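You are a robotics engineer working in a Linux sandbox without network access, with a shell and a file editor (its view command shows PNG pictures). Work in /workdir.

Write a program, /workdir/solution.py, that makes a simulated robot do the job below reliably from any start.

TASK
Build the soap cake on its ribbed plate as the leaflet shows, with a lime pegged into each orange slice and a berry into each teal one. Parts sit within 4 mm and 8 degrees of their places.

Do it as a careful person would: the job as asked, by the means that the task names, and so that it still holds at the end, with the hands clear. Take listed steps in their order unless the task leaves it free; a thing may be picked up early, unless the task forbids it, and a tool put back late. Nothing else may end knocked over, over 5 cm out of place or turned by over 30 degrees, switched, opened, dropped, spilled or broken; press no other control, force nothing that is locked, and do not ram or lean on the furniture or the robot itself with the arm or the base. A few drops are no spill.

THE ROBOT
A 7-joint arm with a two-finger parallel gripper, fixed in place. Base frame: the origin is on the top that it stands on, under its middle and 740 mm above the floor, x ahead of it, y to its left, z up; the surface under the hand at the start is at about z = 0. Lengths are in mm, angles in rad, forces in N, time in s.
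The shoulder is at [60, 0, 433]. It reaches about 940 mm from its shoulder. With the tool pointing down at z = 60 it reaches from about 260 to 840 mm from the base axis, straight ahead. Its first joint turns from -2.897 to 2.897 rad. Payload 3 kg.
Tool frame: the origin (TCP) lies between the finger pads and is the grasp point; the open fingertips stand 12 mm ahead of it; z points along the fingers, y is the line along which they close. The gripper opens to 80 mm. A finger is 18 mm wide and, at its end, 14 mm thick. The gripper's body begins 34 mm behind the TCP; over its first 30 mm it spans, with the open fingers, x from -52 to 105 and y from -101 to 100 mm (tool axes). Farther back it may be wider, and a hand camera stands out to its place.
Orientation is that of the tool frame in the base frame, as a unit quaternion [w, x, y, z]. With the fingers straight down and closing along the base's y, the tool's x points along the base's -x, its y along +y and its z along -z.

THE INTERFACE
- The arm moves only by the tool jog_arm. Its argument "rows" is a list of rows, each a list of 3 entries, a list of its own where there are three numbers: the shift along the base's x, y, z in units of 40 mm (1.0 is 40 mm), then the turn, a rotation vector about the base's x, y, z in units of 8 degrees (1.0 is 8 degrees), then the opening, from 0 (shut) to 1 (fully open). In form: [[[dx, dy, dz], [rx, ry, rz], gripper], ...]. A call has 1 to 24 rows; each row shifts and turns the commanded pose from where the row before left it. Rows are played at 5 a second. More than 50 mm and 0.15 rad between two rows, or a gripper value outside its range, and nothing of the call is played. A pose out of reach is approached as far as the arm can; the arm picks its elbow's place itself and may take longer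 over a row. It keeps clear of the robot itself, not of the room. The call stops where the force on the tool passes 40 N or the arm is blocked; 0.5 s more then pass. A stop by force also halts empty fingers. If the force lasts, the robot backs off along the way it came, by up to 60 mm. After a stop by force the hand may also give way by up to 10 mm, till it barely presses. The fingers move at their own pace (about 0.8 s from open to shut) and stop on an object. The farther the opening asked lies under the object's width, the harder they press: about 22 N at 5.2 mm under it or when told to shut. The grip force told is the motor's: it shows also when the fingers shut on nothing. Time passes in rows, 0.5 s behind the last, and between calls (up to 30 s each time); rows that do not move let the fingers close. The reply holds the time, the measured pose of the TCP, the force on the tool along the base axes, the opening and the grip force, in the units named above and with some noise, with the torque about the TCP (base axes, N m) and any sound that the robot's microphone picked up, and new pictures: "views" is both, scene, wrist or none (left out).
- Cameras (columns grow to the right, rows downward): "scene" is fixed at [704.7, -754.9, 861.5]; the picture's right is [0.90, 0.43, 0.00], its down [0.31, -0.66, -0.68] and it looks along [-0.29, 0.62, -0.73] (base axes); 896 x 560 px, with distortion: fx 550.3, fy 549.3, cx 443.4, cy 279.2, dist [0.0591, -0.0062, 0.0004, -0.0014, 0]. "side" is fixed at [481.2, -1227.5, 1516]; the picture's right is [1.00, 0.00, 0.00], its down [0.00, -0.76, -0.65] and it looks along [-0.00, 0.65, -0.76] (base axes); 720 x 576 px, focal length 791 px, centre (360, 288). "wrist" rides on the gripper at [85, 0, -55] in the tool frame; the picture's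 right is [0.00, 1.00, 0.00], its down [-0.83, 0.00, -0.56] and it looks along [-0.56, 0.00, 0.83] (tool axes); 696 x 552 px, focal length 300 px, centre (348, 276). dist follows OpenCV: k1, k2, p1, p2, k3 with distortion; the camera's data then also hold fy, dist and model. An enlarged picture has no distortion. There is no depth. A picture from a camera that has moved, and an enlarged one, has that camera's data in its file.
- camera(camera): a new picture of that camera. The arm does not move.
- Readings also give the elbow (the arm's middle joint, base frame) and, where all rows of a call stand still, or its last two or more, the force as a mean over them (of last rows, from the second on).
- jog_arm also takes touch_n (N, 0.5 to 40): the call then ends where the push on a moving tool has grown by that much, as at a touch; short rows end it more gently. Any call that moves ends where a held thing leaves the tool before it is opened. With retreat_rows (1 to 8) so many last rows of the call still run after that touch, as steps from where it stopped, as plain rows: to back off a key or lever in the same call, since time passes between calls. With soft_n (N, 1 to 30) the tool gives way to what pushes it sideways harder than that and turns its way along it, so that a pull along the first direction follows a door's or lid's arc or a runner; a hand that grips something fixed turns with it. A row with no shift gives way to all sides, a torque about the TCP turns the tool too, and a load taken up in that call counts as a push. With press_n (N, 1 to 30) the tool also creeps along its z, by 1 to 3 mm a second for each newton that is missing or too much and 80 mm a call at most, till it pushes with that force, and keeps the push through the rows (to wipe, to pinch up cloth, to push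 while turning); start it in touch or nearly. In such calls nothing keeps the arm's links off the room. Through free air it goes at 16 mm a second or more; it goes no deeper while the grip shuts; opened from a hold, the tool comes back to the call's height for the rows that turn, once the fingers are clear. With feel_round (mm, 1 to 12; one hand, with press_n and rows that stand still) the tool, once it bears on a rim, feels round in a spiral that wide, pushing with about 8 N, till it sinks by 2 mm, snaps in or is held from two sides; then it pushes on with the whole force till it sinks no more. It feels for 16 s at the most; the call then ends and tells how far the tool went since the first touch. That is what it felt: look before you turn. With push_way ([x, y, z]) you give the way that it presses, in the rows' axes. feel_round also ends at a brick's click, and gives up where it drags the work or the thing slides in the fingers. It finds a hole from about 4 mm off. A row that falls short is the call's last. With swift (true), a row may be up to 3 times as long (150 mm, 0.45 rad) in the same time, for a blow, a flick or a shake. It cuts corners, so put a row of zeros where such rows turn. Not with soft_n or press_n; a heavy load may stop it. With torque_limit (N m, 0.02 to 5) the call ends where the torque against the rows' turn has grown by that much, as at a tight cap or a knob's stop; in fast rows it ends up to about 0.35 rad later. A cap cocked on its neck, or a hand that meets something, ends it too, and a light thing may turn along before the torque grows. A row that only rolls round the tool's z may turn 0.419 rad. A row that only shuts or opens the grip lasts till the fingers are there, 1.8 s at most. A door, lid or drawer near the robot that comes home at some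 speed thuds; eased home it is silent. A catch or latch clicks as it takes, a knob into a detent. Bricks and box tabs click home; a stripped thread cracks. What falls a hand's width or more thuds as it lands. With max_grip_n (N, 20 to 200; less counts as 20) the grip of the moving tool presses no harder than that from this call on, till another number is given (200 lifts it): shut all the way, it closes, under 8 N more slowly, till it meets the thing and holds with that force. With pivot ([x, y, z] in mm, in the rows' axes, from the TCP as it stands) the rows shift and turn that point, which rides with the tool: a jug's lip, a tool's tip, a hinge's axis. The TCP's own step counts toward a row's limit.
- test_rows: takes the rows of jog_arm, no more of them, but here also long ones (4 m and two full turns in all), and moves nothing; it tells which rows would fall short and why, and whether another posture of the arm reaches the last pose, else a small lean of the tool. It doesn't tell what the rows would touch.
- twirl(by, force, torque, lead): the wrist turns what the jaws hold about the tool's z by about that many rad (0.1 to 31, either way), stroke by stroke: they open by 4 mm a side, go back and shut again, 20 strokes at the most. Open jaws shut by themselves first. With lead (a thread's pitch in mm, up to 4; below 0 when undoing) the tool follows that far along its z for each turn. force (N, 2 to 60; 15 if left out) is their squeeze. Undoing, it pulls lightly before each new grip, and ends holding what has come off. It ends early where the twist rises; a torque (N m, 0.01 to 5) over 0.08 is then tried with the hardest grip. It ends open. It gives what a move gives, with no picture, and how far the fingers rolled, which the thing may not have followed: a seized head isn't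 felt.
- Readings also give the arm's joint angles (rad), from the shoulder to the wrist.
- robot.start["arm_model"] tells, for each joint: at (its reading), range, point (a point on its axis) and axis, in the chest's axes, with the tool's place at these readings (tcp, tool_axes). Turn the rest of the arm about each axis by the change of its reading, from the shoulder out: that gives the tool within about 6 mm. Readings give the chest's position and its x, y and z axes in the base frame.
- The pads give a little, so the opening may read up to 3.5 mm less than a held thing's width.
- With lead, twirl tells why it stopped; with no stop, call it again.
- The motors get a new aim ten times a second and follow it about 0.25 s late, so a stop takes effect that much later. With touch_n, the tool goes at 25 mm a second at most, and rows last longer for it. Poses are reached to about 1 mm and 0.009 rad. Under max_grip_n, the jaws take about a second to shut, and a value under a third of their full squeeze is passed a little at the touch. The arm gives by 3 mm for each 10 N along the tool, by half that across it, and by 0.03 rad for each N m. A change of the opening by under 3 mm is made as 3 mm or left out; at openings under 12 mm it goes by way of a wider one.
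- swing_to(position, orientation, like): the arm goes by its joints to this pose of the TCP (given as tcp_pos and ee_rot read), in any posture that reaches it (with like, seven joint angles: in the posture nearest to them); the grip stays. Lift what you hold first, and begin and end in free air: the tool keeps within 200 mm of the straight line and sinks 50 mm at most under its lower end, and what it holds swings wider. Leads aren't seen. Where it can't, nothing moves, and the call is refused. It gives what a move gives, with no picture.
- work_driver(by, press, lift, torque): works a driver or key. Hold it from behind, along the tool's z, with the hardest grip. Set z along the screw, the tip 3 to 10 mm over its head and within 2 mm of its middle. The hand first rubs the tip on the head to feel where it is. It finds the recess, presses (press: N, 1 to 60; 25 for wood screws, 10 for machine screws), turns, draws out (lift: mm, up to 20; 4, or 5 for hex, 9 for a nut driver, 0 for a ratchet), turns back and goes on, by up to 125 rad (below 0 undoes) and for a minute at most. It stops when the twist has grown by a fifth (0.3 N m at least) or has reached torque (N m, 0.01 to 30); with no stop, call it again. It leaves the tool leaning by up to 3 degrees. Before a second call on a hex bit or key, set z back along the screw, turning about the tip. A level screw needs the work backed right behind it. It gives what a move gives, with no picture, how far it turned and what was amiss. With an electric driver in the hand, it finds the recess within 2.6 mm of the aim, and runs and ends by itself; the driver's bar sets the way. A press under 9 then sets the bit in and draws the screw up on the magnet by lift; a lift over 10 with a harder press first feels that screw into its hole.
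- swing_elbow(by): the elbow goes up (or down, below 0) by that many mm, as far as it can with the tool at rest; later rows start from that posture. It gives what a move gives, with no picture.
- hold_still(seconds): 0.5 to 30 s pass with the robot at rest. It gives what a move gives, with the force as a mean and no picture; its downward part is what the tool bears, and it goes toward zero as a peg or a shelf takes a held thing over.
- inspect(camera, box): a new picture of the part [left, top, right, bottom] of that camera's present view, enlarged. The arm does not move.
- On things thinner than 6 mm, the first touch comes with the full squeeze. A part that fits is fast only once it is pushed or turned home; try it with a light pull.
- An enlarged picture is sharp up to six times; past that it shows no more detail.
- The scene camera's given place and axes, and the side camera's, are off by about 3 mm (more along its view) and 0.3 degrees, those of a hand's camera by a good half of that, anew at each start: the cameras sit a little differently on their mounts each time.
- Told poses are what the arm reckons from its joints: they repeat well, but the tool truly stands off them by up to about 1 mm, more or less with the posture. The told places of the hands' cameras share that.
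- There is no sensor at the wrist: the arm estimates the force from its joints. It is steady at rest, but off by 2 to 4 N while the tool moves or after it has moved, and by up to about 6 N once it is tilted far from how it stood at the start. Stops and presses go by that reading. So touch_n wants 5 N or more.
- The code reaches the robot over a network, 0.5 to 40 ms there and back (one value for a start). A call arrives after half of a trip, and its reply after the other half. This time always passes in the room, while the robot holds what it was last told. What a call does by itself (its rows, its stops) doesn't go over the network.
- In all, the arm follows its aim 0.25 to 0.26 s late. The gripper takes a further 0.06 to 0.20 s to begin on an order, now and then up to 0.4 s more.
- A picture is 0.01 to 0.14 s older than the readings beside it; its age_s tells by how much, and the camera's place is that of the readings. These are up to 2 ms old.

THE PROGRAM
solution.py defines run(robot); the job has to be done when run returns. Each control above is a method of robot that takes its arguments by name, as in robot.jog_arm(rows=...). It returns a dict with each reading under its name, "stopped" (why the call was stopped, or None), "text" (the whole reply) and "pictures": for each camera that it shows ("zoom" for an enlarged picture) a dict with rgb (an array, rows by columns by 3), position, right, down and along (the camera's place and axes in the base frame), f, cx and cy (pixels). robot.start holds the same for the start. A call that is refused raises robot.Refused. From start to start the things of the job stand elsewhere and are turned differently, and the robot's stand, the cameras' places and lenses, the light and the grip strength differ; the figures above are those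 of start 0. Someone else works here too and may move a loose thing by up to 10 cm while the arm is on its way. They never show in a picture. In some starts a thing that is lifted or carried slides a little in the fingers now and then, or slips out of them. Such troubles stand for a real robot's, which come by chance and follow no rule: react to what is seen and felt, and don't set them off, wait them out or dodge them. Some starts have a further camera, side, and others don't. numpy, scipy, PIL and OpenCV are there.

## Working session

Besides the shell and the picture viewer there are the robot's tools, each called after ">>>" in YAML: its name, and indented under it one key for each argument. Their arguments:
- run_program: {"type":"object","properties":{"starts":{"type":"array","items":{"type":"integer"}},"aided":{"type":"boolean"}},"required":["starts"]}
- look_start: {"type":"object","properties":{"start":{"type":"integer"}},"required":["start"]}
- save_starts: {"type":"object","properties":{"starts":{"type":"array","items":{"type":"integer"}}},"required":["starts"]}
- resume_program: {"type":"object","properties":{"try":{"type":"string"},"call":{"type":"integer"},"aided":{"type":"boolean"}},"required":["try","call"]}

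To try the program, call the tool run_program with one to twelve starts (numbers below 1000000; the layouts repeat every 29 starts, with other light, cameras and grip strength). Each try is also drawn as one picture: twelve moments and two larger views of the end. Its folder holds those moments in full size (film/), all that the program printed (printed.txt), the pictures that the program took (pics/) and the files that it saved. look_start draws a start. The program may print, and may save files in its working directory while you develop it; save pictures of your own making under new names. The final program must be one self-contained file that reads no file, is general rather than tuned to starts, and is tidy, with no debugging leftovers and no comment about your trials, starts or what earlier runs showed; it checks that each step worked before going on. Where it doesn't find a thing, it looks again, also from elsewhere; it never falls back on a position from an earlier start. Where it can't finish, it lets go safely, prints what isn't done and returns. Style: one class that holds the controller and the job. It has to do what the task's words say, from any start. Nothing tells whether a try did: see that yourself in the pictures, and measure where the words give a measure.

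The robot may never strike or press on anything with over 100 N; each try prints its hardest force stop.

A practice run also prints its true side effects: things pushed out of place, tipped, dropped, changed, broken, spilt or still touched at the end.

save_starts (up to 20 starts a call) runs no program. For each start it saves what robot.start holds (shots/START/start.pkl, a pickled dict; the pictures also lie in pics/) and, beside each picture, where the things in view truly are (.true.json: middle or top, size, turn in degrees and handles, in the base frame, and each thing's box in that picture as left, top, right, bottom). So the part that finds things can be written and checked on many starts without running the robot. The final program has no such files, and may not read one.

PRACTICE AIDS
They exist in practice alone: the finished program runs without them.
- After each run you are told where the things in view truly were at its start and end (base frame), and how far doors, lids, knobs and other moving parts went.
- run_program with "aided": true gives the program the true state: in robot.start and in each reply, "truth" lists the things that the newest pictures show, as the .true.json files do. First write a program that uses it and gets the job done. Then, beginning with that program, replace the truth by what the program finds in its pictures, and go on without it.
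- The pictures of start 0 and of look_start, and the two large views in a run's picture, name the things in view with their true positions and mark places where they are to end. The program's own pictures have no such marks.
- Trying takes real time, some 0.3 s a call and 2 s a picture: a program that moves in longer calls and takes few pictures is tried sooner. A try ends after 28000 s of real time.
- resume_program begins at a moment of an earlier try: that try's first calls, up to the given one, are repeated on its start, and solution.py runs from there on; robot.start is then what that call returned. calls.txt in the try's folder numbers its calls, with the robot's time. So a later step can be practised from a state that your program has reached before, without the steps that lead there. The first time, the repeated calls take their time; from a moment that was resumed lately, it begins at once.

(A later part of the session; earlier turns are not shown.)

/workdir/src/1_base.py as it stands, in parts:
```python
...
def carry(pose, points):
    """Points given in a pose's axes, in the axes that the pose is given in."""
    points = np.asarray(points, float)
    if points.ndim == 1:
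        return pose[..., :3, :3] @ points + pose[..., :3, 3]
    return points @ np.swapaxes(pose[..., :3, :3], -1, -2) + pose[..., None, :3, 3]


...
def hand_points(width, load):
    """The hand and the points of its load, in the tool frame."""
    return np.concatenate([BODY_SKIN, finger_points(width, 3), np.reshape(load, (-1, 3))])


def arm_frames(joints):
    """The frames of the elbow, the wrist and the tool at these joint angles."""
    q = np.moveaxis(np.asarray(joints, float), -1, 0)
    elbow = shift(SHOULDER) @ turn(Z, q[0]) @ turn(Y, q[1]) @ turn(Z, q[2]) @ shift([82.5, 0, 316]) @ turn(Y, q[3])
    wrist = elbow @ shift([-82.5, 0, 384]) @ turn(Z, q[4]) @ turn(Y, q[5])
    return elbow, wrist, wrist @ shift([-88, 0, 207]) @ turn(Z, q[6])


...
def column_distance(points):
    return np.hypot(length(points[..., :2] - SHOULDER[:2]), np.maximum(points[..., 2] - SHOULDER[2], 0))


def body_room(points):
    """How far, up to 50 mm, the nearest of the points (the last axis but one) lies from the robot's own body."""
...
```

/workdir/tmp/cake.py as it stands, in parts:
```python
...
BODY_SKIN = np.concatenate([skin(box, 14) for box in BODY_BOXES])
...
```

```bash
cd /workdir; python3 tmp/lg.py 015 1 -a 613 760 | cut -c1-130 | head -12; python3 tmp/lg.py 015 6 11 27 -m 30 | cut -c1-150
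```

```text
 613 hole confirm #73 [-0.1 0.1 0. ]
 613 PICK core [714.1 281.5 37.5] t0 h-4 cost 0.0 w54/80 [714. 282. 64.] lean 0 cam 0 sl 0 -> [465. 87. 25.] 0s #74 call 487
 618 fit pick core #75 d [0.1 0. 0.3] r [-0.1 0. -0.3] sup 1.00
 625 descend to 0.0 short -0.2 err [0.3 0.7] 0.4deg F [-2.3 -1.7 -0.9]
 627 closed 54.0 21.7
 630 fit check_load core #76 d [-0.1 0.1 -0.2] r [-0. -0.2 0.1] sup 0.94
 632 stopped swing_to the held thing left the tool; the commanded pose is now the measured one [-1.3, -1.4, -1.5]
 638 SEARCH [566. 140. 142.] {'core': 1}
 649 ### Setback: a core part slipped out of the fingers.
 649 SEARCH [646. -97. 0.] {'core': 1}
 667 ### Setback: not found yet: core.
 667 SEARCH [505. 46. 0.] {'core': 1}
== 015_start6
   82 REFUSED swing_to it found no way there; nothing moved [0.65, 0.36, 0.24, 2.3, 1.4, 0.27, 0.49] [0.81, 0.06, 0.48, 2.96, 2.66, -0.31, -0.2]
   82 REFUSED swing_to it found no way there; nothing moved [0.65, 0.36, 0.24, 2.3, 1.39, 0.28, 0.49] [0.81, 0.06, 0.48, 2.96, 2.66, -0.31, -0.2]
       (x8 more)
 206 PICK orange [731.1 179.9 29.3] t0 h135 cost 0.0 w53/79 [731. 180. 37.] lean 0 cam 0 sl -0 -> [504. 125. 25.] 0s #24 call 194
   231 descend [425. 125. 53.] lean 0 cam 0 sl 0 to -0.7 short 3.4 err [0.4 0.1] 0.1deg F [-0.1 -1.7 0.9] STOP
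 300 PICK teal [816.7 149.9 29.8] t0 h116 cost 1.7 w53/63 [816. 150. 44.] lean 7 cam -7 sl 0 -> [465. 142. 25.] 1s #40 call 269
   319 fit check_load teal #42 d [2.3 0.5 1.8] r [ 0.1 -2.3 0.4] sup 0.89
   351 rec teal [ 305.2 -289.5 29. ] t0 h45 sup 0.87 n3 #44
 458 PICK teal [558. -63.2 29.1] t0 h115 cost 0.6 w54/80 [558. -52. 37.] lean 0 cam -0 sl -0 -> [565. 276. 9.] 6s #60 call 383
   475 stopped jog_arm stopped in row 7: the held thing left the tool; the commanded pose is now the measured one [-1.3, -0.8, 0.3]
   482 SEARCH [557. -51. 116.] {'teal': 1}
   510 rec teal [543.4 -51.6 29. ] t0 h136 sup 0.86 n3 #62
   510 ### Setback: a teal part slipped out of the fingers.
 596 PICK lime [ 496.1 -128.8 24.9] t0 h0 cost 0.5 w13/27 [ 496. -128. 41.] lean 15 cam 15 sl 0 -> [507. 127. 52.] 1s #82 call 479
   620 hole deliver #86 None
   626 descend [508. 128. 83.] lean 17 cam 17 sl -0 to -0.7 short 1.9 err [0. 0.5] 0.2deg F [ 0.4 -1.2 2. ] STOP
 662 PICK lime [222.1 52.1 16.1] t0 h-128 cost 1.6 w13/39 [228. 48. 32.] lean 23 cam 23 sl -0 -> [423. 128. 52.] 1s #94 call 529
   683 REFUSED swing_to it found no way there; nothing moved [-0.87, 0.74, 0.99, 2.74, 2.22, -0.43, -1.47] [-0.81, 0.06, 0.85, 2.8, 1.67, 0.34, -0.95]
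   683 REFUSED swing_to it found no way there; nothing moved [-0.87, 0.74, 0.99, 2.74, 2.22, -0.43, -1.47] [-0.81, 0.06, 0.85, 2.8, 1.67, 0.34, -0.95]
   685 ### Setback: no clear way for the arm.
   685 REFUSED swing_to it found no way there; nothing moved [-0.87, 0.74, 0.99, 2.74, 2.22, -0.43, -1.47] [-0.81, 0.06, 0.85, 2.8, 1.67, 0.34, -0.95]
   685 REFUSED swing_to it found no way there; nothing moved [-0.87, 0.74, 0.99, 2.74, 2.22, -0.43, -1.47] [-0.81, 0.06, 0.85, 2.8, 1.67, 0.34, -0.95]
   688 ### Setback: no clear way for the arm.
   688 REFUSED swing_to it found no way there; nothing moved [-0.87, 0.74, 0.99, 2.74, 2.22, -0.43, -1.47] [-0.81, 0.06, 0.85, 2.8, 1.67, 0.34, -0.95]
   688 REFUSED swing_to it found no way there; nothing moved [-0.87, 0.74, 0.99, 2.74, 2.22, -0.43, -1.47] [-0.81, 0.06, 0.85, 2.8, 1.67, 0.34, -0.95]
   690 ### Setback: no clear way for the arm.
   690 REFUSED swing_to it found no way there; nothing moved [-0.87, 0.74, 0.99, 2.74, 2.22, -0.43, -1.47] [-0.81, 0.06, 0.85, 2.8, 1.67, 0.34, -0.95]
   690 REFUSED swing_to it found no way there; nothing moved [-0.87, 0.74, 0.99, 2.74, 2.22, -0.43, -1.47] [-0.81, 0.06, 0.85, 2.8, 1.67, 0.34, -0.95]
   692 ### Setback: no clear way for the arm.
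   692 REFUSED swing_to it found no way there; nothing moved [-0.87, 0.74, 0.99, 2.74, 2.22, -0.43, -1.47] [-0.81, 0.06, 0.85, 2.8, 1.67, 0.34, -0.95]
... 36 more; last:    739 ### Not done: lime, lime, berry, berry, berry, berry, cream
== 015_start11
   136 rec teal [392.3 309.4 19.7] t0 h-117 sup 0.55 n4 #6
 136 PICK orange [782.9 341. 28.9] t0 h-38 cost 1.2 w53/79 [782. 339. 45.] lean 22 cam 22 sl 0 -> [506. 126. 25.] 2s #19 call 150
   180 descend [428. 128. 61.] lean 23 cam 23 sl -0 to -0.7 short 2.8 err [0.2 0.6] 0.2deg F [-0.4 -0.8 0. ] STOP
 217 PICK orange [617.5 147.1 28.9] t0 h136 cost 0.5 w53/63 [617. 147. 37.] lean 0 cam -0 sl -0 -> [506. 126. 25.] 1s #30 call 205
   242 descend [506. 126. 53.] lean 1 cam 1 sl -0 to -0.7 short 2.2 err [0.8 0.1] 0.1deg F [-2.4 -0.3 0.8] STOP
       (x2 more)
 546 PICK lime [228.4 24.6 15.6] t0 h-95 cost 0.7 w13/39 [228. 25. 31.] lean 0 cam -0 sl 0 -> [424. 128. 52.] 1s #89 call 454
   550 REFUSED swing_to it found no way there; nothing moved [-0.44, 0.06, 0.47, 2.82, -1.48, -0.01, -0.4] [-1.19, -0.15, 1.13, 2.93, -2.67, -0.31, -0
   551 REFUSED swing_to it found no way there; nothing moved [-0.61, 0.07, 0.64, 2.82, -1.48, 0.0, -0.4] [-1.19, -0.15, 1.13, 2.93, -2.67, -0.31, -0.4
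       (x5 more)
   576 ### Setback: no clear way for the arm.
   576 REFUSED swing_to it found no way there; nothing moved [-0.73, -0.08, 0.59, 2.94, -2.5, -0.25, -0.67] [-0.24, -0.26, 0.33, 2.78, -1.21, 0.38, 0.
   577 REFUSED swing_to it found no way there; nothing moved [-0.73, -0.08, 0.59, 2.94, -2.5, -0.25, -0.67] [-0.24, -0.26, 0.33, 2.78, -1.21, 0.38, 0.
       (x1 more)
   580 ### Setback: no clear way for the arm.
   580 REFUSED swing_to it found no way there; nothing moved [-0.73, -0.08, 0.59, 2.94, -2.5, -0.25, -0.67] [-0.14, -0.28, 0.25, 2.79, -1.3, 0.35, -1.
   581 REFUSED swing_to it found no way there; nothing moved [-0.73, -0.08, 0.59, 2.94, -2.5, -0.25, -0.67] [-0.14, -0.28, 0.25, 2.79, -1.3, 0.35, -1.
       (x1 more)
   584 ### Setback: no clear way for the arm.
   584 REFUSED swing_to it found no way there; nothing moved [-0.73, -0.08, 0.59, 2.94, -2.5, -0.25, -0.67] [-0.19, 0.29, 0.37, 2.47, -1.36, 0.15, -0.
   585 REFUSED swing_to it found no way there; nothing moved [-0.73, -0.08, 0.59, 2.94, -2.5, -0.25, -0.67] [-0.19, 0.29, 0.37, 2.47, -1.36, 0.15, -0.
       (x3 more)
   588 ### Setback: no clear way for the arm.
   588 REFUSED swing_to it found no way there; nothing moved [-0.73, -0.08, 0.59, 2.94, -2.5, -0.25, -0.67] [-0.29, 0.34, 0.36, 2.37, -1.32, 0.2, -0.1
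   589 REFUSED swing_to it found no way there; nothing moved [-0.73, -0.08, 0.59, 2.94, -2.5, -0.25, -0.67] [-0.29, 0.34, 0.36, 2.37, -1.32, 0.2, -0.1
       (x3 more)
   592 ### Setback: no clear way for the arm.
   592 REFUSED swing_to it found no way there; nothing moved [-0.73, -0.08, 0.59, 2.94, -2.5, -0.25, -0.67] [-0.24, 0.32, 0.37, 2.41, -1.36, 0.17, -0.
   594 REFUSED swing_to it found no way there; nothing moved [-0.73, -0.08, 0.59, 2.94, -2.5, -0.25, -0.67] [-0.24, 0.32, 0.37, 2.41, -1.36, 0.17, -0.
       (x3 more)
... 41 more; last:    671 ### Not done: lime, lime, berry, berry, berry, berry, cream
== 015_start27
   75 REFUSED swing_to it found no way there; nothing moved [0.08, -0.22, -0.36, 2.82, 1.7, 0.14, 0.61] [0.27, -0.19, -0.56, 2.98, 2.6, -0.31, 1.41]
   76 REFUSED swing_to it found no way there; nothing moved [0.0, -0.22, -0.28, 2.82, 1.7, 0.15, 0.62] [0.27, -0.19, -0.56, 2.98, 2.6, -0.31, 1.41]
       (x19 more)
   146 survey 17 plate [465.8 86.4] corr [-0.4 2.2 0.8] gains [1. 1. 1.1]
   146 SEARCH [507. 46. 0.] {'lime': 1}
   182 REFUSED swing_to it found no way there; nothing moved [0.34, -0.04, 0.28, 2.91, 2.64, -0.33, 0.14] [1.14, -0.22, -0.9, 2.94, 2.59, -0.31, 0.37]
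   184 REFUSED swing_to it found no way there; nothing moved [0.71, -0.13, -0.27, 2.92, 2.62, -0.32, 0.26] [1.14, -0.22, -0.9, 2.94, 2.59, -0.31, 0.37
       (x8 more)
   207 rec lime [182.2 -29.6 14.5] t123 h-43 sup 1.02 n3 #18
 280 PICK orange [603. 182.1 29. ] t0 h135 cost 0.0 w53/79 [603. 182. 37.] lean 0 cam 0 sl -0 -> [505. 126. 25.] 0s #29 call 277
   305 descend [427. 126. 53.] lean 0 cam 0 sl -0 to -0.7 short 3.4 err [ 0.2 -0.5] 0.1deg F [ 0. -0.8 -2.5] STOP
 313 PICK orange [491.5 344. 19.3] t0 h51 cost 0.1 w53/79 [492. 344. 27.] lean 0 cam -0 sl 0 -> [505. 126. 25.] 0s #35 call 305
   338 descend [505. 126. 53.] lean 1 cam 1 sl -0 to -0.7 short 3.0 err [0.3 0.3] 0.5deg F [ 0. 0.2 -1.9] STOP
       (x2 more)
 426 PICK teal [812.6 348.9 27. ] t15 h70 cost 6.3 w54/80 [811. 358. 46.] lean 23 cam 23 sl -1 -> [571. 286. 9.] 15s #53 call 392
   490 rec teal [570.7 285.9 29.3] t0 h-135 sup 0.94 n3 #57
 533 PICK teal [713.1 413.6 29.5] t0 h-136 cost 0.8 w54/80 [708. 403. 37.] lean 8 cam 8 sl 0 -> [571. 286. 9.] 11s #63 call 458
   589 rec teal [626.6 241.1 29.3] t0 h45 sup 0.93 n3 #67
 716 PICK lime [ 477.6 -137.7 25. ] t0 h-53 cost 1.6 w46/72 [ 478. -138. 31.] lean 0 cam 0 sl 0 -> [424. 128. 52.] 4s #93 call 583
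   747 fit confirm lime #98 d [ 0.6 -0.4 0.5] r [-0.3 0.6 8.5] sup 0.81
 812 PICK lime [182.2 -29.6 14.5] t123 h-43 cost 3.1 ROUGH w34/44 [193. -28. 27.] lean 22 cam -23 sl -0 -> [578. 274. 32.] 4s #111 call 657
   834 REFUSED swing_to it found no way there; nothing moved [-0.46, 0.57, 0.52, 2.75, 2.37, -0.39, 0.8] [-0.69, -0.17, 0.62, 2.81, 1.74, 0.41, 1.21]
   834 REFUSED swing_to it found no way there; nothing moved [-0.46, 0.57, 0.52, 2.75, 2.37, -0.39, 0.8] [-0.69, -0.17, 0.62, 2.81, 1.74, 0.41, 1.21]
   836 ### Setback: no clear way for the arm.
   836 REFUSED swing_to it found no way there; nothing moved [-0.46, 0.57, 0.52, 2.75, 2.37, -0.39, 0.8] [-0.69, -0.17, 0.62, 2.81, 1.74, 0.41, 1.21]
   836 REFUSED swing_to it found no way there; nothing moved [-0.46, 0.57, 0.52, 2.75, 2.37, -0.39, 0.8] [-0.69, -0.17, 0.62, 2.81, 1.74, 0.41, 1.21]
   838 ### Setback: no clear way for the arm.
   838 REFUSED swing_to it found no way there; nothing moved [-0.46, 0.57, 0.52, 2.75, 2.37, -0.39, 0.8] [-0.69, -0.17, 0.62, 2.81, 1.74, 0.41, 1.21]
   838 REFUSED swing_to it found no way there; nothing moved [-0.46, 0.57, 0.52, 2.75, 2.37, -0.39, 0.8] [-0.69, -0.17, 0.62, 2.81, 1.74, 0.41, 1.21]
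   840 ### Setback: no clear way for the arm.
... 52 more; last:    1018 ### Not done: lime, berry, berry, berry, berry, cream
```

```bash
cd /workdir; for s in 9 12 21 22 17 24; do echo == $s; grep -E "PICK|###|rec " runs/015_start$s/log.txt | sed -n '19,200p' | grep -vE "PICK (orange|teal|core).* 25\.\]" | tr -s ' ' | cut -c1-140 | head -$([ $s = 9 ] && echo 22 || echo 13); done
```

```text
== 9
 345 PICK teal [697.7 465.2 26.6] t15 h65 cost 1.9 w54/80 [699. 477. 38.] lean 23 cam 23 sl 1 -> [571. 286. 9.] 17s #49 call 285
 388 ### Setback: a teal part slid in the fingers.
 418 rec teal [570.2 285. 29.3] t0 h-134 sup 0.93 n3 #54
 462 PICK teal [829.3 153.1 29.4] t0 h178 cost 0.9 w54/80 [818. 150. 37.] lean 15 cam 15 sl -0 -> [571. 286. 9.] 11s #60 call 353
 521 rec teal [626.4 241.4 29.4] t0 h45 sup 0.92 n3 #64
 619 PICK lime [527.1 -75.1 25.3] t0 h75 cost 0.0 w13/39 [527. -75. 41.] lean 0 cam -0 sl 0 -> [508. 127. 52.] 0s #84 call 455
 651 PICK lime [409.3 -43.4 25.3] t0 h-115 cost 0.2 w13/27 [409. -43. 41.] lean 0 cam 0 sl -0 -> [425. 127. 52.] 1s #90 call 479
 680 PICK lime [342.1 159.2 15.4] t0 h139 cost 0.7 w13/23 [342. 159. 34.] lean 0 cam 0 sl 0 -> [425. 127. 52.] 0s #96 call 503
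 709 PICK lime [ 226.5 -150.6 24.8] t0 h76 cost 0.6 w13/39 [ 227. -151. 41.] lean 0 cam -0 sl 0 -> [425. 127. 52.] 0s #102 call 527
 746 PICK berry [ 454.3 -169.1 25.4] t0 h-1 cost 0.4 w20/34 [ 454. -169. 37.] lean 0 cam -0 sl -0 -> [466. 144. 52.] 2s #108 call 556
 778 PICK berry [469.2 -85.1 25.6] t0 h2 cost 0.3 w20/46 [469. -85. 37.] lean 0 cam -0 sl -0 -> [466. 144. 52.] 2s #114 call 580
 808 PICK berry [ 398.3 -261.7 25.3] t0 h-3 cost 0.4 w20/46 [ 398. -262. 37.] lean 0 cam 0 sl 0 -> [466. 144. 52.] 5s #120 call 604
 844 PICK berry [281.2 112.5 16.2] t0 h-2 cost 0.7 w20/46 [281. 112. 28.] lean 0 cam 0 sl -0 -> [466. 144. 52.] 4s #126 call 630
 880 PICK cream [ 419. -218.7 30.7] t0 h0 cost 0.4 w32/58 [ 419. -219. 32.] lean 0 cam 0 sl 0 -> [465. 86. 70.] 2s #132 call 656
 909 PICK cream [467.9 86.9 93.6] t0 h36 cost 0.1 w32/58 [468. 87. 97.] lean 0 cam -0 sl -0 -> [465. 86. 70.] 1s #138 call 680
 934 PICK cream [468.7 88.3 93. ] t0 h30 cost 0.3 w32/46 [469. 88. 96.] lean 0 cam 0 sl -0 -> [465. 86. 70.] 2s #144 call 704
 959 PICK cream [468.5 88.2 93. ] t0 h34 cost 0.3 w32/46 [469. 88. 96.] lean 0 cam 0 sl -0 -> [465. 86. 70.] 1s #150 call 728
 984 PICK cream [468.2 87.6 92.8] t0 h23 cost 0.3 w32/46 [468. 88. 96.] lean 0 cam 0 sl -0 -> [465. 86. 70.] 1s #156 call 752
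 1010 PICK cream [467.9 87.7 92.8] t1 h35 cost 0.3 w32/46 [468. 88. 96.] lean 1 cam 0 sl -1 -> [465. 86. 70.] 1s #162 call 776
 1034 PICK cream [468.6 87.3 93. ] t1 h27 cost 0.1 w32/58 [469. 87. 96.] lean 1 cam -0 sl -0 -> [465. 86. 70.] 1s #168 call 800
 1060 PICK cream [468.1 86.7 92.7] t0 h26 cost 0.3 w32/46 [468. 87. 96.] lean 0 cam -0 sl -0 -> [465. 86. 70.] 1s #174 call 824
 1084 PICK cream [468. 87. 92.7] t0 h35 cost 0.3 w32/46 [468. 87. 96.] lean 0 cam -0 sl 0 -> [465. 86. 70.] 1s #180 call 848
== 12
 245 rec orange [590.8 249.5 29.3] t0 h114 sup 0.82 n3 #36
 245 ### Setback: a orange part is not where it was.
 374 PICK teal [805.6 362.2 24.9] t14 h59 cost 4.3 w54/80 [807. 373. 38.] lean 31 cam 31 sl 2 -> [570. 286. 9.] 4s #57 call 315
 431 rec teal [570.2 285.6 28.8] t0 h-90 sup 0.92 n3 #61
 526 PICK lime [ 379.4 -142.2 28.1] t0 h75 cost 0.0 w13/39 [ 379. -142. 44.] lean 0 cam -0 sl -0 -> [506. 128. 52.] 0s #81 call 417
 558 PICK lime [224.1 4.7 25.1] t0 h-74 cost 0.8 w13/39 [225. 5. 41.] lean 8 cam -8 sl -0 -> [424. 128. 53.] 1s #87 call 441
 595 PICK lime [178.7 -37.7 24.9] t0 h162 cost 4.8 w46/72 [181. -39. 35.] lean 45 cam 45 sl -0 way [20. -6.] -> [424. 128. 53.] 2s #93 call 
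 600 ### Setback: the arm cannot go straight down here.
 600 PICK lime [179.1 -37.5 24.9] t0 h162 cost 8.8 w46/72 [182. -38. 35.] lean 45 cam 45 sl 0 way [20. -6.] -> [424. 128. 53.] 1s #95 call 4
 639 rec lime [178.6 -37.8 25.1] t0 h163 sup 1.05 n3 #97
 639 ### Setback: the fingers missed a lime part.
 639 PICK lime [178.6 -37.8 25.1] t0 h163 cost 3.0 ROUGH w41/67 [181. -37. 37.] lean 45 cam 45 sl -0 -> [570. 286. 9.] 5s #98 call 508
 655 ### Setback: the arm cannot go straight down here.
== 21
 460 PICK lime [ 504.7 -144.1 24.9] t0 h-83 cost 5.1 w13/21 [ 499. -145. 45.] lean 53 cam 53 sl 0 -> [505. 126. 52.] 1s #73 call 371
 499 PICK lime [245.1 60.9 8.8] t85 h-26 cost 3.1 w32/46 [247. 58. 17.] lean 9 cam 8 sl 5 -> [580. 274. 17.] 3s #79 call 399
 513 ### Setback: no clear way for the arm.
 513 PICK lime [245.1 60.9 8.8] t85 h-26 cost 3.6 w32/46 [247. 58. 17.] lean 9 cam -8 sl -5 -> [580. 274. 17.] 3s #80 call 413
 570 rec lime [566.7 284.1 15.4] t99 h-24 sup 1.01 n3 #84
 570 PICK lime [566.7 284.1 15.4] t99 h-24 cost 0.2 ROUGH w32/58 [567. 284. 25.] lean 0 cam 0 sl 0 -> [680. 164. 20.] 3s #85 call 449
 614 rec lime [668. 172.9 15.2] t100 h-28 sup 0.98 n3 #87
 614 PICK lime [668. 172.9 15.2] t100 h-28 cost 0.2 ROUGH w32/58 [668. 174. 25.] lean 0 cam 0 sl 0 -> [580. 273. 21.] 3s #88 call 479
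 665 rec lime [623.5 239.6 17. ] t92 h12 sup 1.01 n3 #90
 665 PICK lime [623.5 239.6 17. ] t92 h12 cost 1.7 w32/58 [624. 240. 26.] lean 4 cam 3 sl -2 -> [580. 274. 17.] 3s #91 call 512
 716 rec lime [567.6 282.8 16.6] t93 h-105 sup 1.04 n3 #95
 716 PICK lime [567.6 282.8 16.6] t93 h-105 cost 1.7 w32/58 [568. 283. 26.] lean 5 cam 4 sl -3 -> [580. 274. 17.] 2s #96 call 547
 768 rec lime [568.7 284.1 16.4] t92 h-105 sup 1.04 n3 #100
== 22
 502 PICK lime [430.9 -59.6 25.8] t0 h24 cost 0.0 w13/39 [431. -60. 42.] lean 0 cam -0 sl 0 -> [507. 127. 52.] 1s #79 call 403
 535 PICK lime [327.5 -88. 28.6] t0 h-135 cost 0.2 w13/39 [328. -88. 44.] lean 7 cam 7 sl -0 -> [425. 128. 52.] 1s #85 call 428
 565 PICK lime [215.9 5.3 13.9] t124 h-45 cost 1.0 ROUGH w34/60 [216. 7. 23.] lean 7 cam -7 sl -0 -> [583. 270. 32.] 5s #91 call 452
 591 ### Setback: no clear way for the arm.
 620 rec lime [569.8 282.3 17.3] t93 h-139 sup 1.06 n3 #93
 620 PICK lime [569.8 282.3 17.3] t93 h-139 cost 1.8 w32/58 [570. 283. 26.] lean 5 cam 4 sl 3 -> [587. 270. 17.] 2s #94 call 490
 667 rec lime [575.8 280.5 17.4] t94 h-91 sup 1.09 n3 #98
 667 PICK lime [575.8 280.5 17.4] t94 h-91 cost 1.7 w32/58 [576. 281. 26.] lean 6 cam 4 sl -4 -> [587. 270. 17.] 3s #99 call 524
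 707 rec lime [577.5 281.6 17.6] t94 h-0 sup 1.10 n3 #103
 707 PICK lime [577.5 281.6 17.6] t94 h-0 cost 1.7 w32/58 [578. 282. 27.] lean 5 cam 3 sl -4 -> [587. 270. 17.] 2s #104 call 556
 757 rec lime [577.5 281.6 17.3] t94 h0 sup 1.09 n3 #108
 757 PICK lime [577.5 281.6 17.3] t94 h0 cost 1.7 w32/58 [578. 282. 26.] lean 5 cam 3 sl -4 -> [587. 270. 17.] 2s #109 call 591
 807 rec lime [578.2 282.3 17.4] t94 h-89 sup 1.10 n3 #113
== 17
 272 rec orange [202.9 375.7 29.7] t0 h45 sup 0.90 n3 #38
 325 rec orange [203. 374.6 29.4] t0 h-135 sup 0.91 n3 #43
 377 rec orange [202.7 374.5 29.5] t0 h-135 sup 0.91 n3 #48
 428 rec orange [203.7 374.7 29.5] t0 h-135 sup 0.91 n3 #53
 577 PICK teal [ 84.8 537.2 19.8] t0 h-138 cost 0.0 w53/79 [ 85. 537. 28.] lean 0 cam 0 sl -0 -> [203. 405. 9.] 90s #74 call 448
 650 rec teal [202.9 545.2 29.3] t0 h178 sup 0.85 n3 #78
 650 PICK teal [202.9 545.2 29.3] t0 h178 cost 0.0 w53/79 [203. 545. 37.] lean 0 cam -0 sl -0 -> [203. 405. 9.] 87s #79 call 480
 727 rec teal [203.9 474.5 29.3] t0 h179 sup 0.98 n3 #83
 727 PICK teal [203.9 474.5 29.3] t0 h179 cost 0.0 w53/79 [204. 474. 37.] lean 0 cam 0 sl -0 -> [203. 405. 9.] 84s #84 call 515
 805 rec teal [203. 544.7 29.4] t0 h179 sup 0.98 n3 #88
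 805 PICK teal [203. 544.7 29.4] t0 h179 cost 0.0 w53/79 [203. 545. 37.] lean 0 cam -0 sl -0 -> [203. 405. 9.] 80s #89 call 550
 883 rec teal [203.1 474.7 29.3] t0 h179 sup 0.97 n3 #93
 883 PICK teal [203.1 474.7 29.3] t0 h179 cost 0.0 w53/79 [203. 475. 37.] lean 0 cam 0 sl -0 -> [203. 405. 9.] 79s #94 call 585
== 24
 232 rec orange [332.9 355.4 29.3] t0 h-45 sup 0.83 n3 #33
 280 rec orange [332.5 354.9 29.3] t0 h-45 sup 0.83 n3 #38
 323 rec orange [332.9 355. 29.6] t0 h-45 sup 0.97 n3 #43
 413 rec orange [200.5 355.3 29.5] t0 h179 sup 0.93 n3 #51
 413 ### Setback: a orange part slipped out of the fingers.
 460 rec orange [267.6 530.4 29.3] t0 h-135 sup 0.92 n3 #56
 628 rec teal [358.2 389.5 29.3] t0 h-45 sup 0.89 n3 #79
 677 rec teal [357.8 390.8 29. ] t0 h-45 sup 0.88 n3 #84
 710 rec teal [376.7 335.9 29.3] t0 h-47 sup 0.85 n3 #87
 710 ### Setback: a teal part is not where it was.
 761 rec teal [379.2 336.3 29.2] t0 h-46 sup 0.92 n3 #90
 761 ### Setback: a teal part slipped out of the fingers.
 802 rec teal [358.1 390.3 29. ] t0 h-45 sup 0.99 n3 #95
```

```bash
cd /workdir
python3 - <<'E'
import sys,re,glob; sys.path.insert(0,'/workdir/tmp')
from st import *
seen=set(); R=[]
for f in sorted(glob.glob('runs/015_start*/log.txt')):
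    for l in open(f):
        if 'REFUSED' in l:
            a,b=[np.array(eval(x)) for x in re.findall(r'\[.*?\]',l)]
            key=tuple(np.round(b*2.5).astype(int)[[1,2,3,4,5]])
            if key in seen: continue
            seen.add(key); R.append((f.split('/')[1][9:],a,b))
def feat(j):
    e,wr,T=arm_frames(j); C=np.array([carry(wr,c) for c in ((0,75,0),(0,-75,0),(-88,0,0),(-88,0,50))])
    cd=column_distance(C)
    return np.r_[cd[:2].min(),cd[2:].min(),column_distance(carry(T,BODY_SKIN)).min(),body_room(carry(T,hand_points(80,[]))),T[2,3]].round()
print(len(R))
for s,a,b in R[:34]:
    F=np.array([feat(j) for j in np.linspace(a,b,12)])
    print(s,a[3:6],b[1:6],'at',F[0].astype(int),'min',F.min(0).astype(int),'to',F[-1].astype(int))
E
grep -h test_rows runs/015_start*/log.txt | tr -s ' ' | cut -c1-260 | head -5
```

```text
47
1 [ 2.8  -0.17  0.93] [-0.99  0.39  2.84  0.42  1.23] at [287 351 284  50 352] min [258 316 193  50 352] to [258 316 201  50 429]
11 [ 2.82 -1.48 -0.01] [-0.15  1.13  2.93 -2.67 -0.31] at [209 301 213  50 202] min [203 170 116  48 200] to [225 170 116  48 200]
11 [ 2.94 -2.5  -0.25] [ 0.15  0.35  2.73 -1.31 -0.  ] at [209 178 135  50 200] min [206 178 132  50 198] to [239 341 252  50 198]
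11 [ 2.94 -2.5  -0.25] [-0.26  0.33  2.78 -1.21  0.38] at [209 178 135  50 201] min [204 178 135  50 201] to [235 344 268  50 308]
11 [ 2.94 -2.5  -0.25] [-0.14  0.3   2.67 -1.25  0.34] at [209 178 135  50 201] min [209 178 135  50 201] to [269 375 294  50 306]
11 [ 2.94 -2.5  -0.25] [ 0.29  0.37  2.47 -1.36  0.15] at [209 178 135  50 201] min [209 178 135  50 201] to [323 421 337  50 205]
11 [ 2.94 -2.5  -0.25] [ 0.21  0.39  2.49 -1.34  0.21] at [209 178 135  50 201] min [209 178 135  50 201] to [321 420 337  50 229]
11 [ 2.94 -2.5  -0.25] [ 0.29  0.38  2.49 -1.41  0.12] at [209 178 135  50 201] min [209 178 135  50 201] to [315 410 320  50 201]
11 [ 2.94 -2.5  -0.25] [ 0.2   0.4   2.51 -1.37  0.19] at [209 178 135  50 201] min [209 178 135  50 201] to [314 411 323  50 228]
12 [ 2.99 -0.32  1.16] [-0.79 -0.79  2.99 -0.48  1.66] at [218 256 104  36 224] min [207 233  84  16 224] to [207 233  84  16 301]
12 [2.86 1.31 1.34] [-1.61  1.22  2.95  0.75  2.36] at [206 316 238  50 334] min [201 203  78   0 311] to [202 203  78   0 324]
12 [2.81 1.1  1.34] [-1.43  1.2   2.93  0.66  2.14] at [229 327 240  50 398] min [214 218  70   2 324] to [214 218  70   2 325]
12 [2.82 1.03 1.23] [-0.83  0.65  3.    0.29  1.71] at [228 328 241  50 399] min [217 222  67  -1 321] to [217 222  67  -1 323]
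12 [2.91 0.3  1.46] [-0.86 -0.69  3.   -0.38  1.75] at [244 273 132  50 373] min [211 220  66  -2 322] to [211 220  66  -2 322]
12 [ 2.89 -2.61 -0.37] [-0.22  0.71  2.98 -2.6  -0.3 ] at [231 186 127  50 210] min [205 160 116  48 210] to [205 160 116  48 210]
12 [ 2.28 -2.12 -0.4 ] [ 0.56 -0.27  2.41 -1.36 -0.25] at [374 380 283  50 106] min [315 380 283  50 106] to [315 406 340  50 113]
12 [ 2.37 -1.7  -0.35] [ 0.41 -0.11  2.53 -0.76 -0.14] at [346 402 341  50 186] min [313 402 323  50 156] to [313 423 361  50 156]
12 [ 2.17 -2.46 -0.53] [ 0.29 -0.32  2.34 -1.58 -0.33] at [443 406 341  50 302] min [365 406 326  50 265] to [365 423 350  50 265]
12 [ 2.17 -2.46 -0.53] [ 0.32 -0.19  2.42 -1.3  -0.23] at [443 406 342  50 302] min [338 405 323  50 228] to [338 425 379  50 228]
12 [ 2.17 -2.46 -0.54] [ 0.15 -0.19  2.46 -1.18 -0.1 ] at [443 405 340  50 298] min [336 405 326  50 294] to [336 428 394  50 294]
12 [ 2.17 -2.46 -0.54] [ 0.32 -0.21  2.41 -1.37 -0.2 ] at [443 405 342  50 303] min [340 405 329  50 224] to [340 424 345  50 224]
12 [ 2.17 -2.46 -0.54] [ 0.39 -0.19  2.06 -1.28  0.09] at [443 405 342  50 303] min [436 405 342  50 298] to [450 537 475  50 298]
12 [ 2.17 -2.46 -0.54] [-0.29 -0.85  2.36 -1.7   0.11] at [443 405 342  50 303] min [362 405 342  50 303] to [362 428 382  50 497]
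12 [ 2.17 -2.46 -0.54] [ 0.32 -0.25  2.41 -1.42 -0.2 ] at [443 405 342  50 303] min [340 405 332  50 221] to [340 420 346  50 221]
12 [ 2.17 -2.46 -0.54] [ 0.15 -0.23  2.45 -1.28 -0.07] at [443 405 342  50 303] min [337 405 337  50 289] to [337 425 360  50 289]
2 [ 2.91  2.6  -0.44] [-0.25 -1.09  2.9   2.46 -0.34] at [228 182 138  50 240] min [222 182 138  50 213] to [222 193 149  50 213]
21 [ 2.86  2.6  -0.34] [ 0.34  0.99  2.85  2.47 -0.13] at [243 195  99  31 200] min [229 194  92  24 143] to [229 194  92  24 143]
22 [ 2.82 -1.93 -0.16] [ 0.14 -1.38  2.87 -2.81 -0.4 ] at [213 257 155  50 174] min [213 176 109  41 174] to [252 176 109  41 200]
24 [2.82 0.45 1.29] [-1.44  0.78  2.91  0.8   1.81] at [262 318 183  50 398] min [212 257 127  50 384] to [212 257 127  50 384]
24 [2.84 1.57 0.55] [-1.47  0.74  2.94  0.55  1.64] at [209 307 241  50 375] min [204 252 126  50 375] to [218 252 126  50 400]
24 [2.33 0.63 1.2 ] [-1.41  1.36  2.13  1.27  1.65] at [400 484 364  50 586] min [400 484 363  50 350] to [432 531 424  50 350]
24 [2.35 0.53 1.15] [-1.08  0.96  2.24  0.9   1.4 ] at [400 480 360  50 578] min [400 480 359  50 546] to [413 501 379  50 546]
27 [2.82 1.7  0.14] [-0.19 -0.56  2.98  2.6  -0.31] at [217 291 225  50 274] min [203 160  91  23 212] to [205 160  91  23 212]
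27 [ 2.7   1.93 -0.32] [-0.24 -0.81  2.97  2.59 -0.31] at [260 294 226  50 299] min [208 163 107  39 211] to [208 163 107  39 211]
 600 test_rows would fall short: row 3 (row 3: the arm would meet the robot's body; short by 4.0 mm and 0.0 rad; no clear posture reaches the last pose from here; it does with the tool turned by [-0.07, 0.209, 0.122] rad about the base axes)
 655 test_rows would fall short: row 1, 2, 3 (row 1: the arm would meet the robot's body; short by 13.0 mm and 0.0 rad; no clear posture reaches the last pose from here; it does with the tool turned by [-0.157, 0.157, 0.122] rad about the base axes)
 671 test_rows would fall short: row 1, 2 (row 1: the arm would meet the robot's body; short by 39.0 mm and 0.0 rad; another posture of the arm reaches the last pose)
 686 test_rows would fall short: row 1, 2 (row 1: the arm would meet the robot's body; short by 27.0 mm and 0.0 rad; no clear posture reaches the last pose from here; it does with the tool turned by [-0.157, 0.157, 0.122] rad about the base axes)
 1014 test_rows would fall short: row 1, 2 (row 1: the arm would meet the robot's body; short by 26.0 mm and 0.0 rad; another posture of the arm reaches the last pose)
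```

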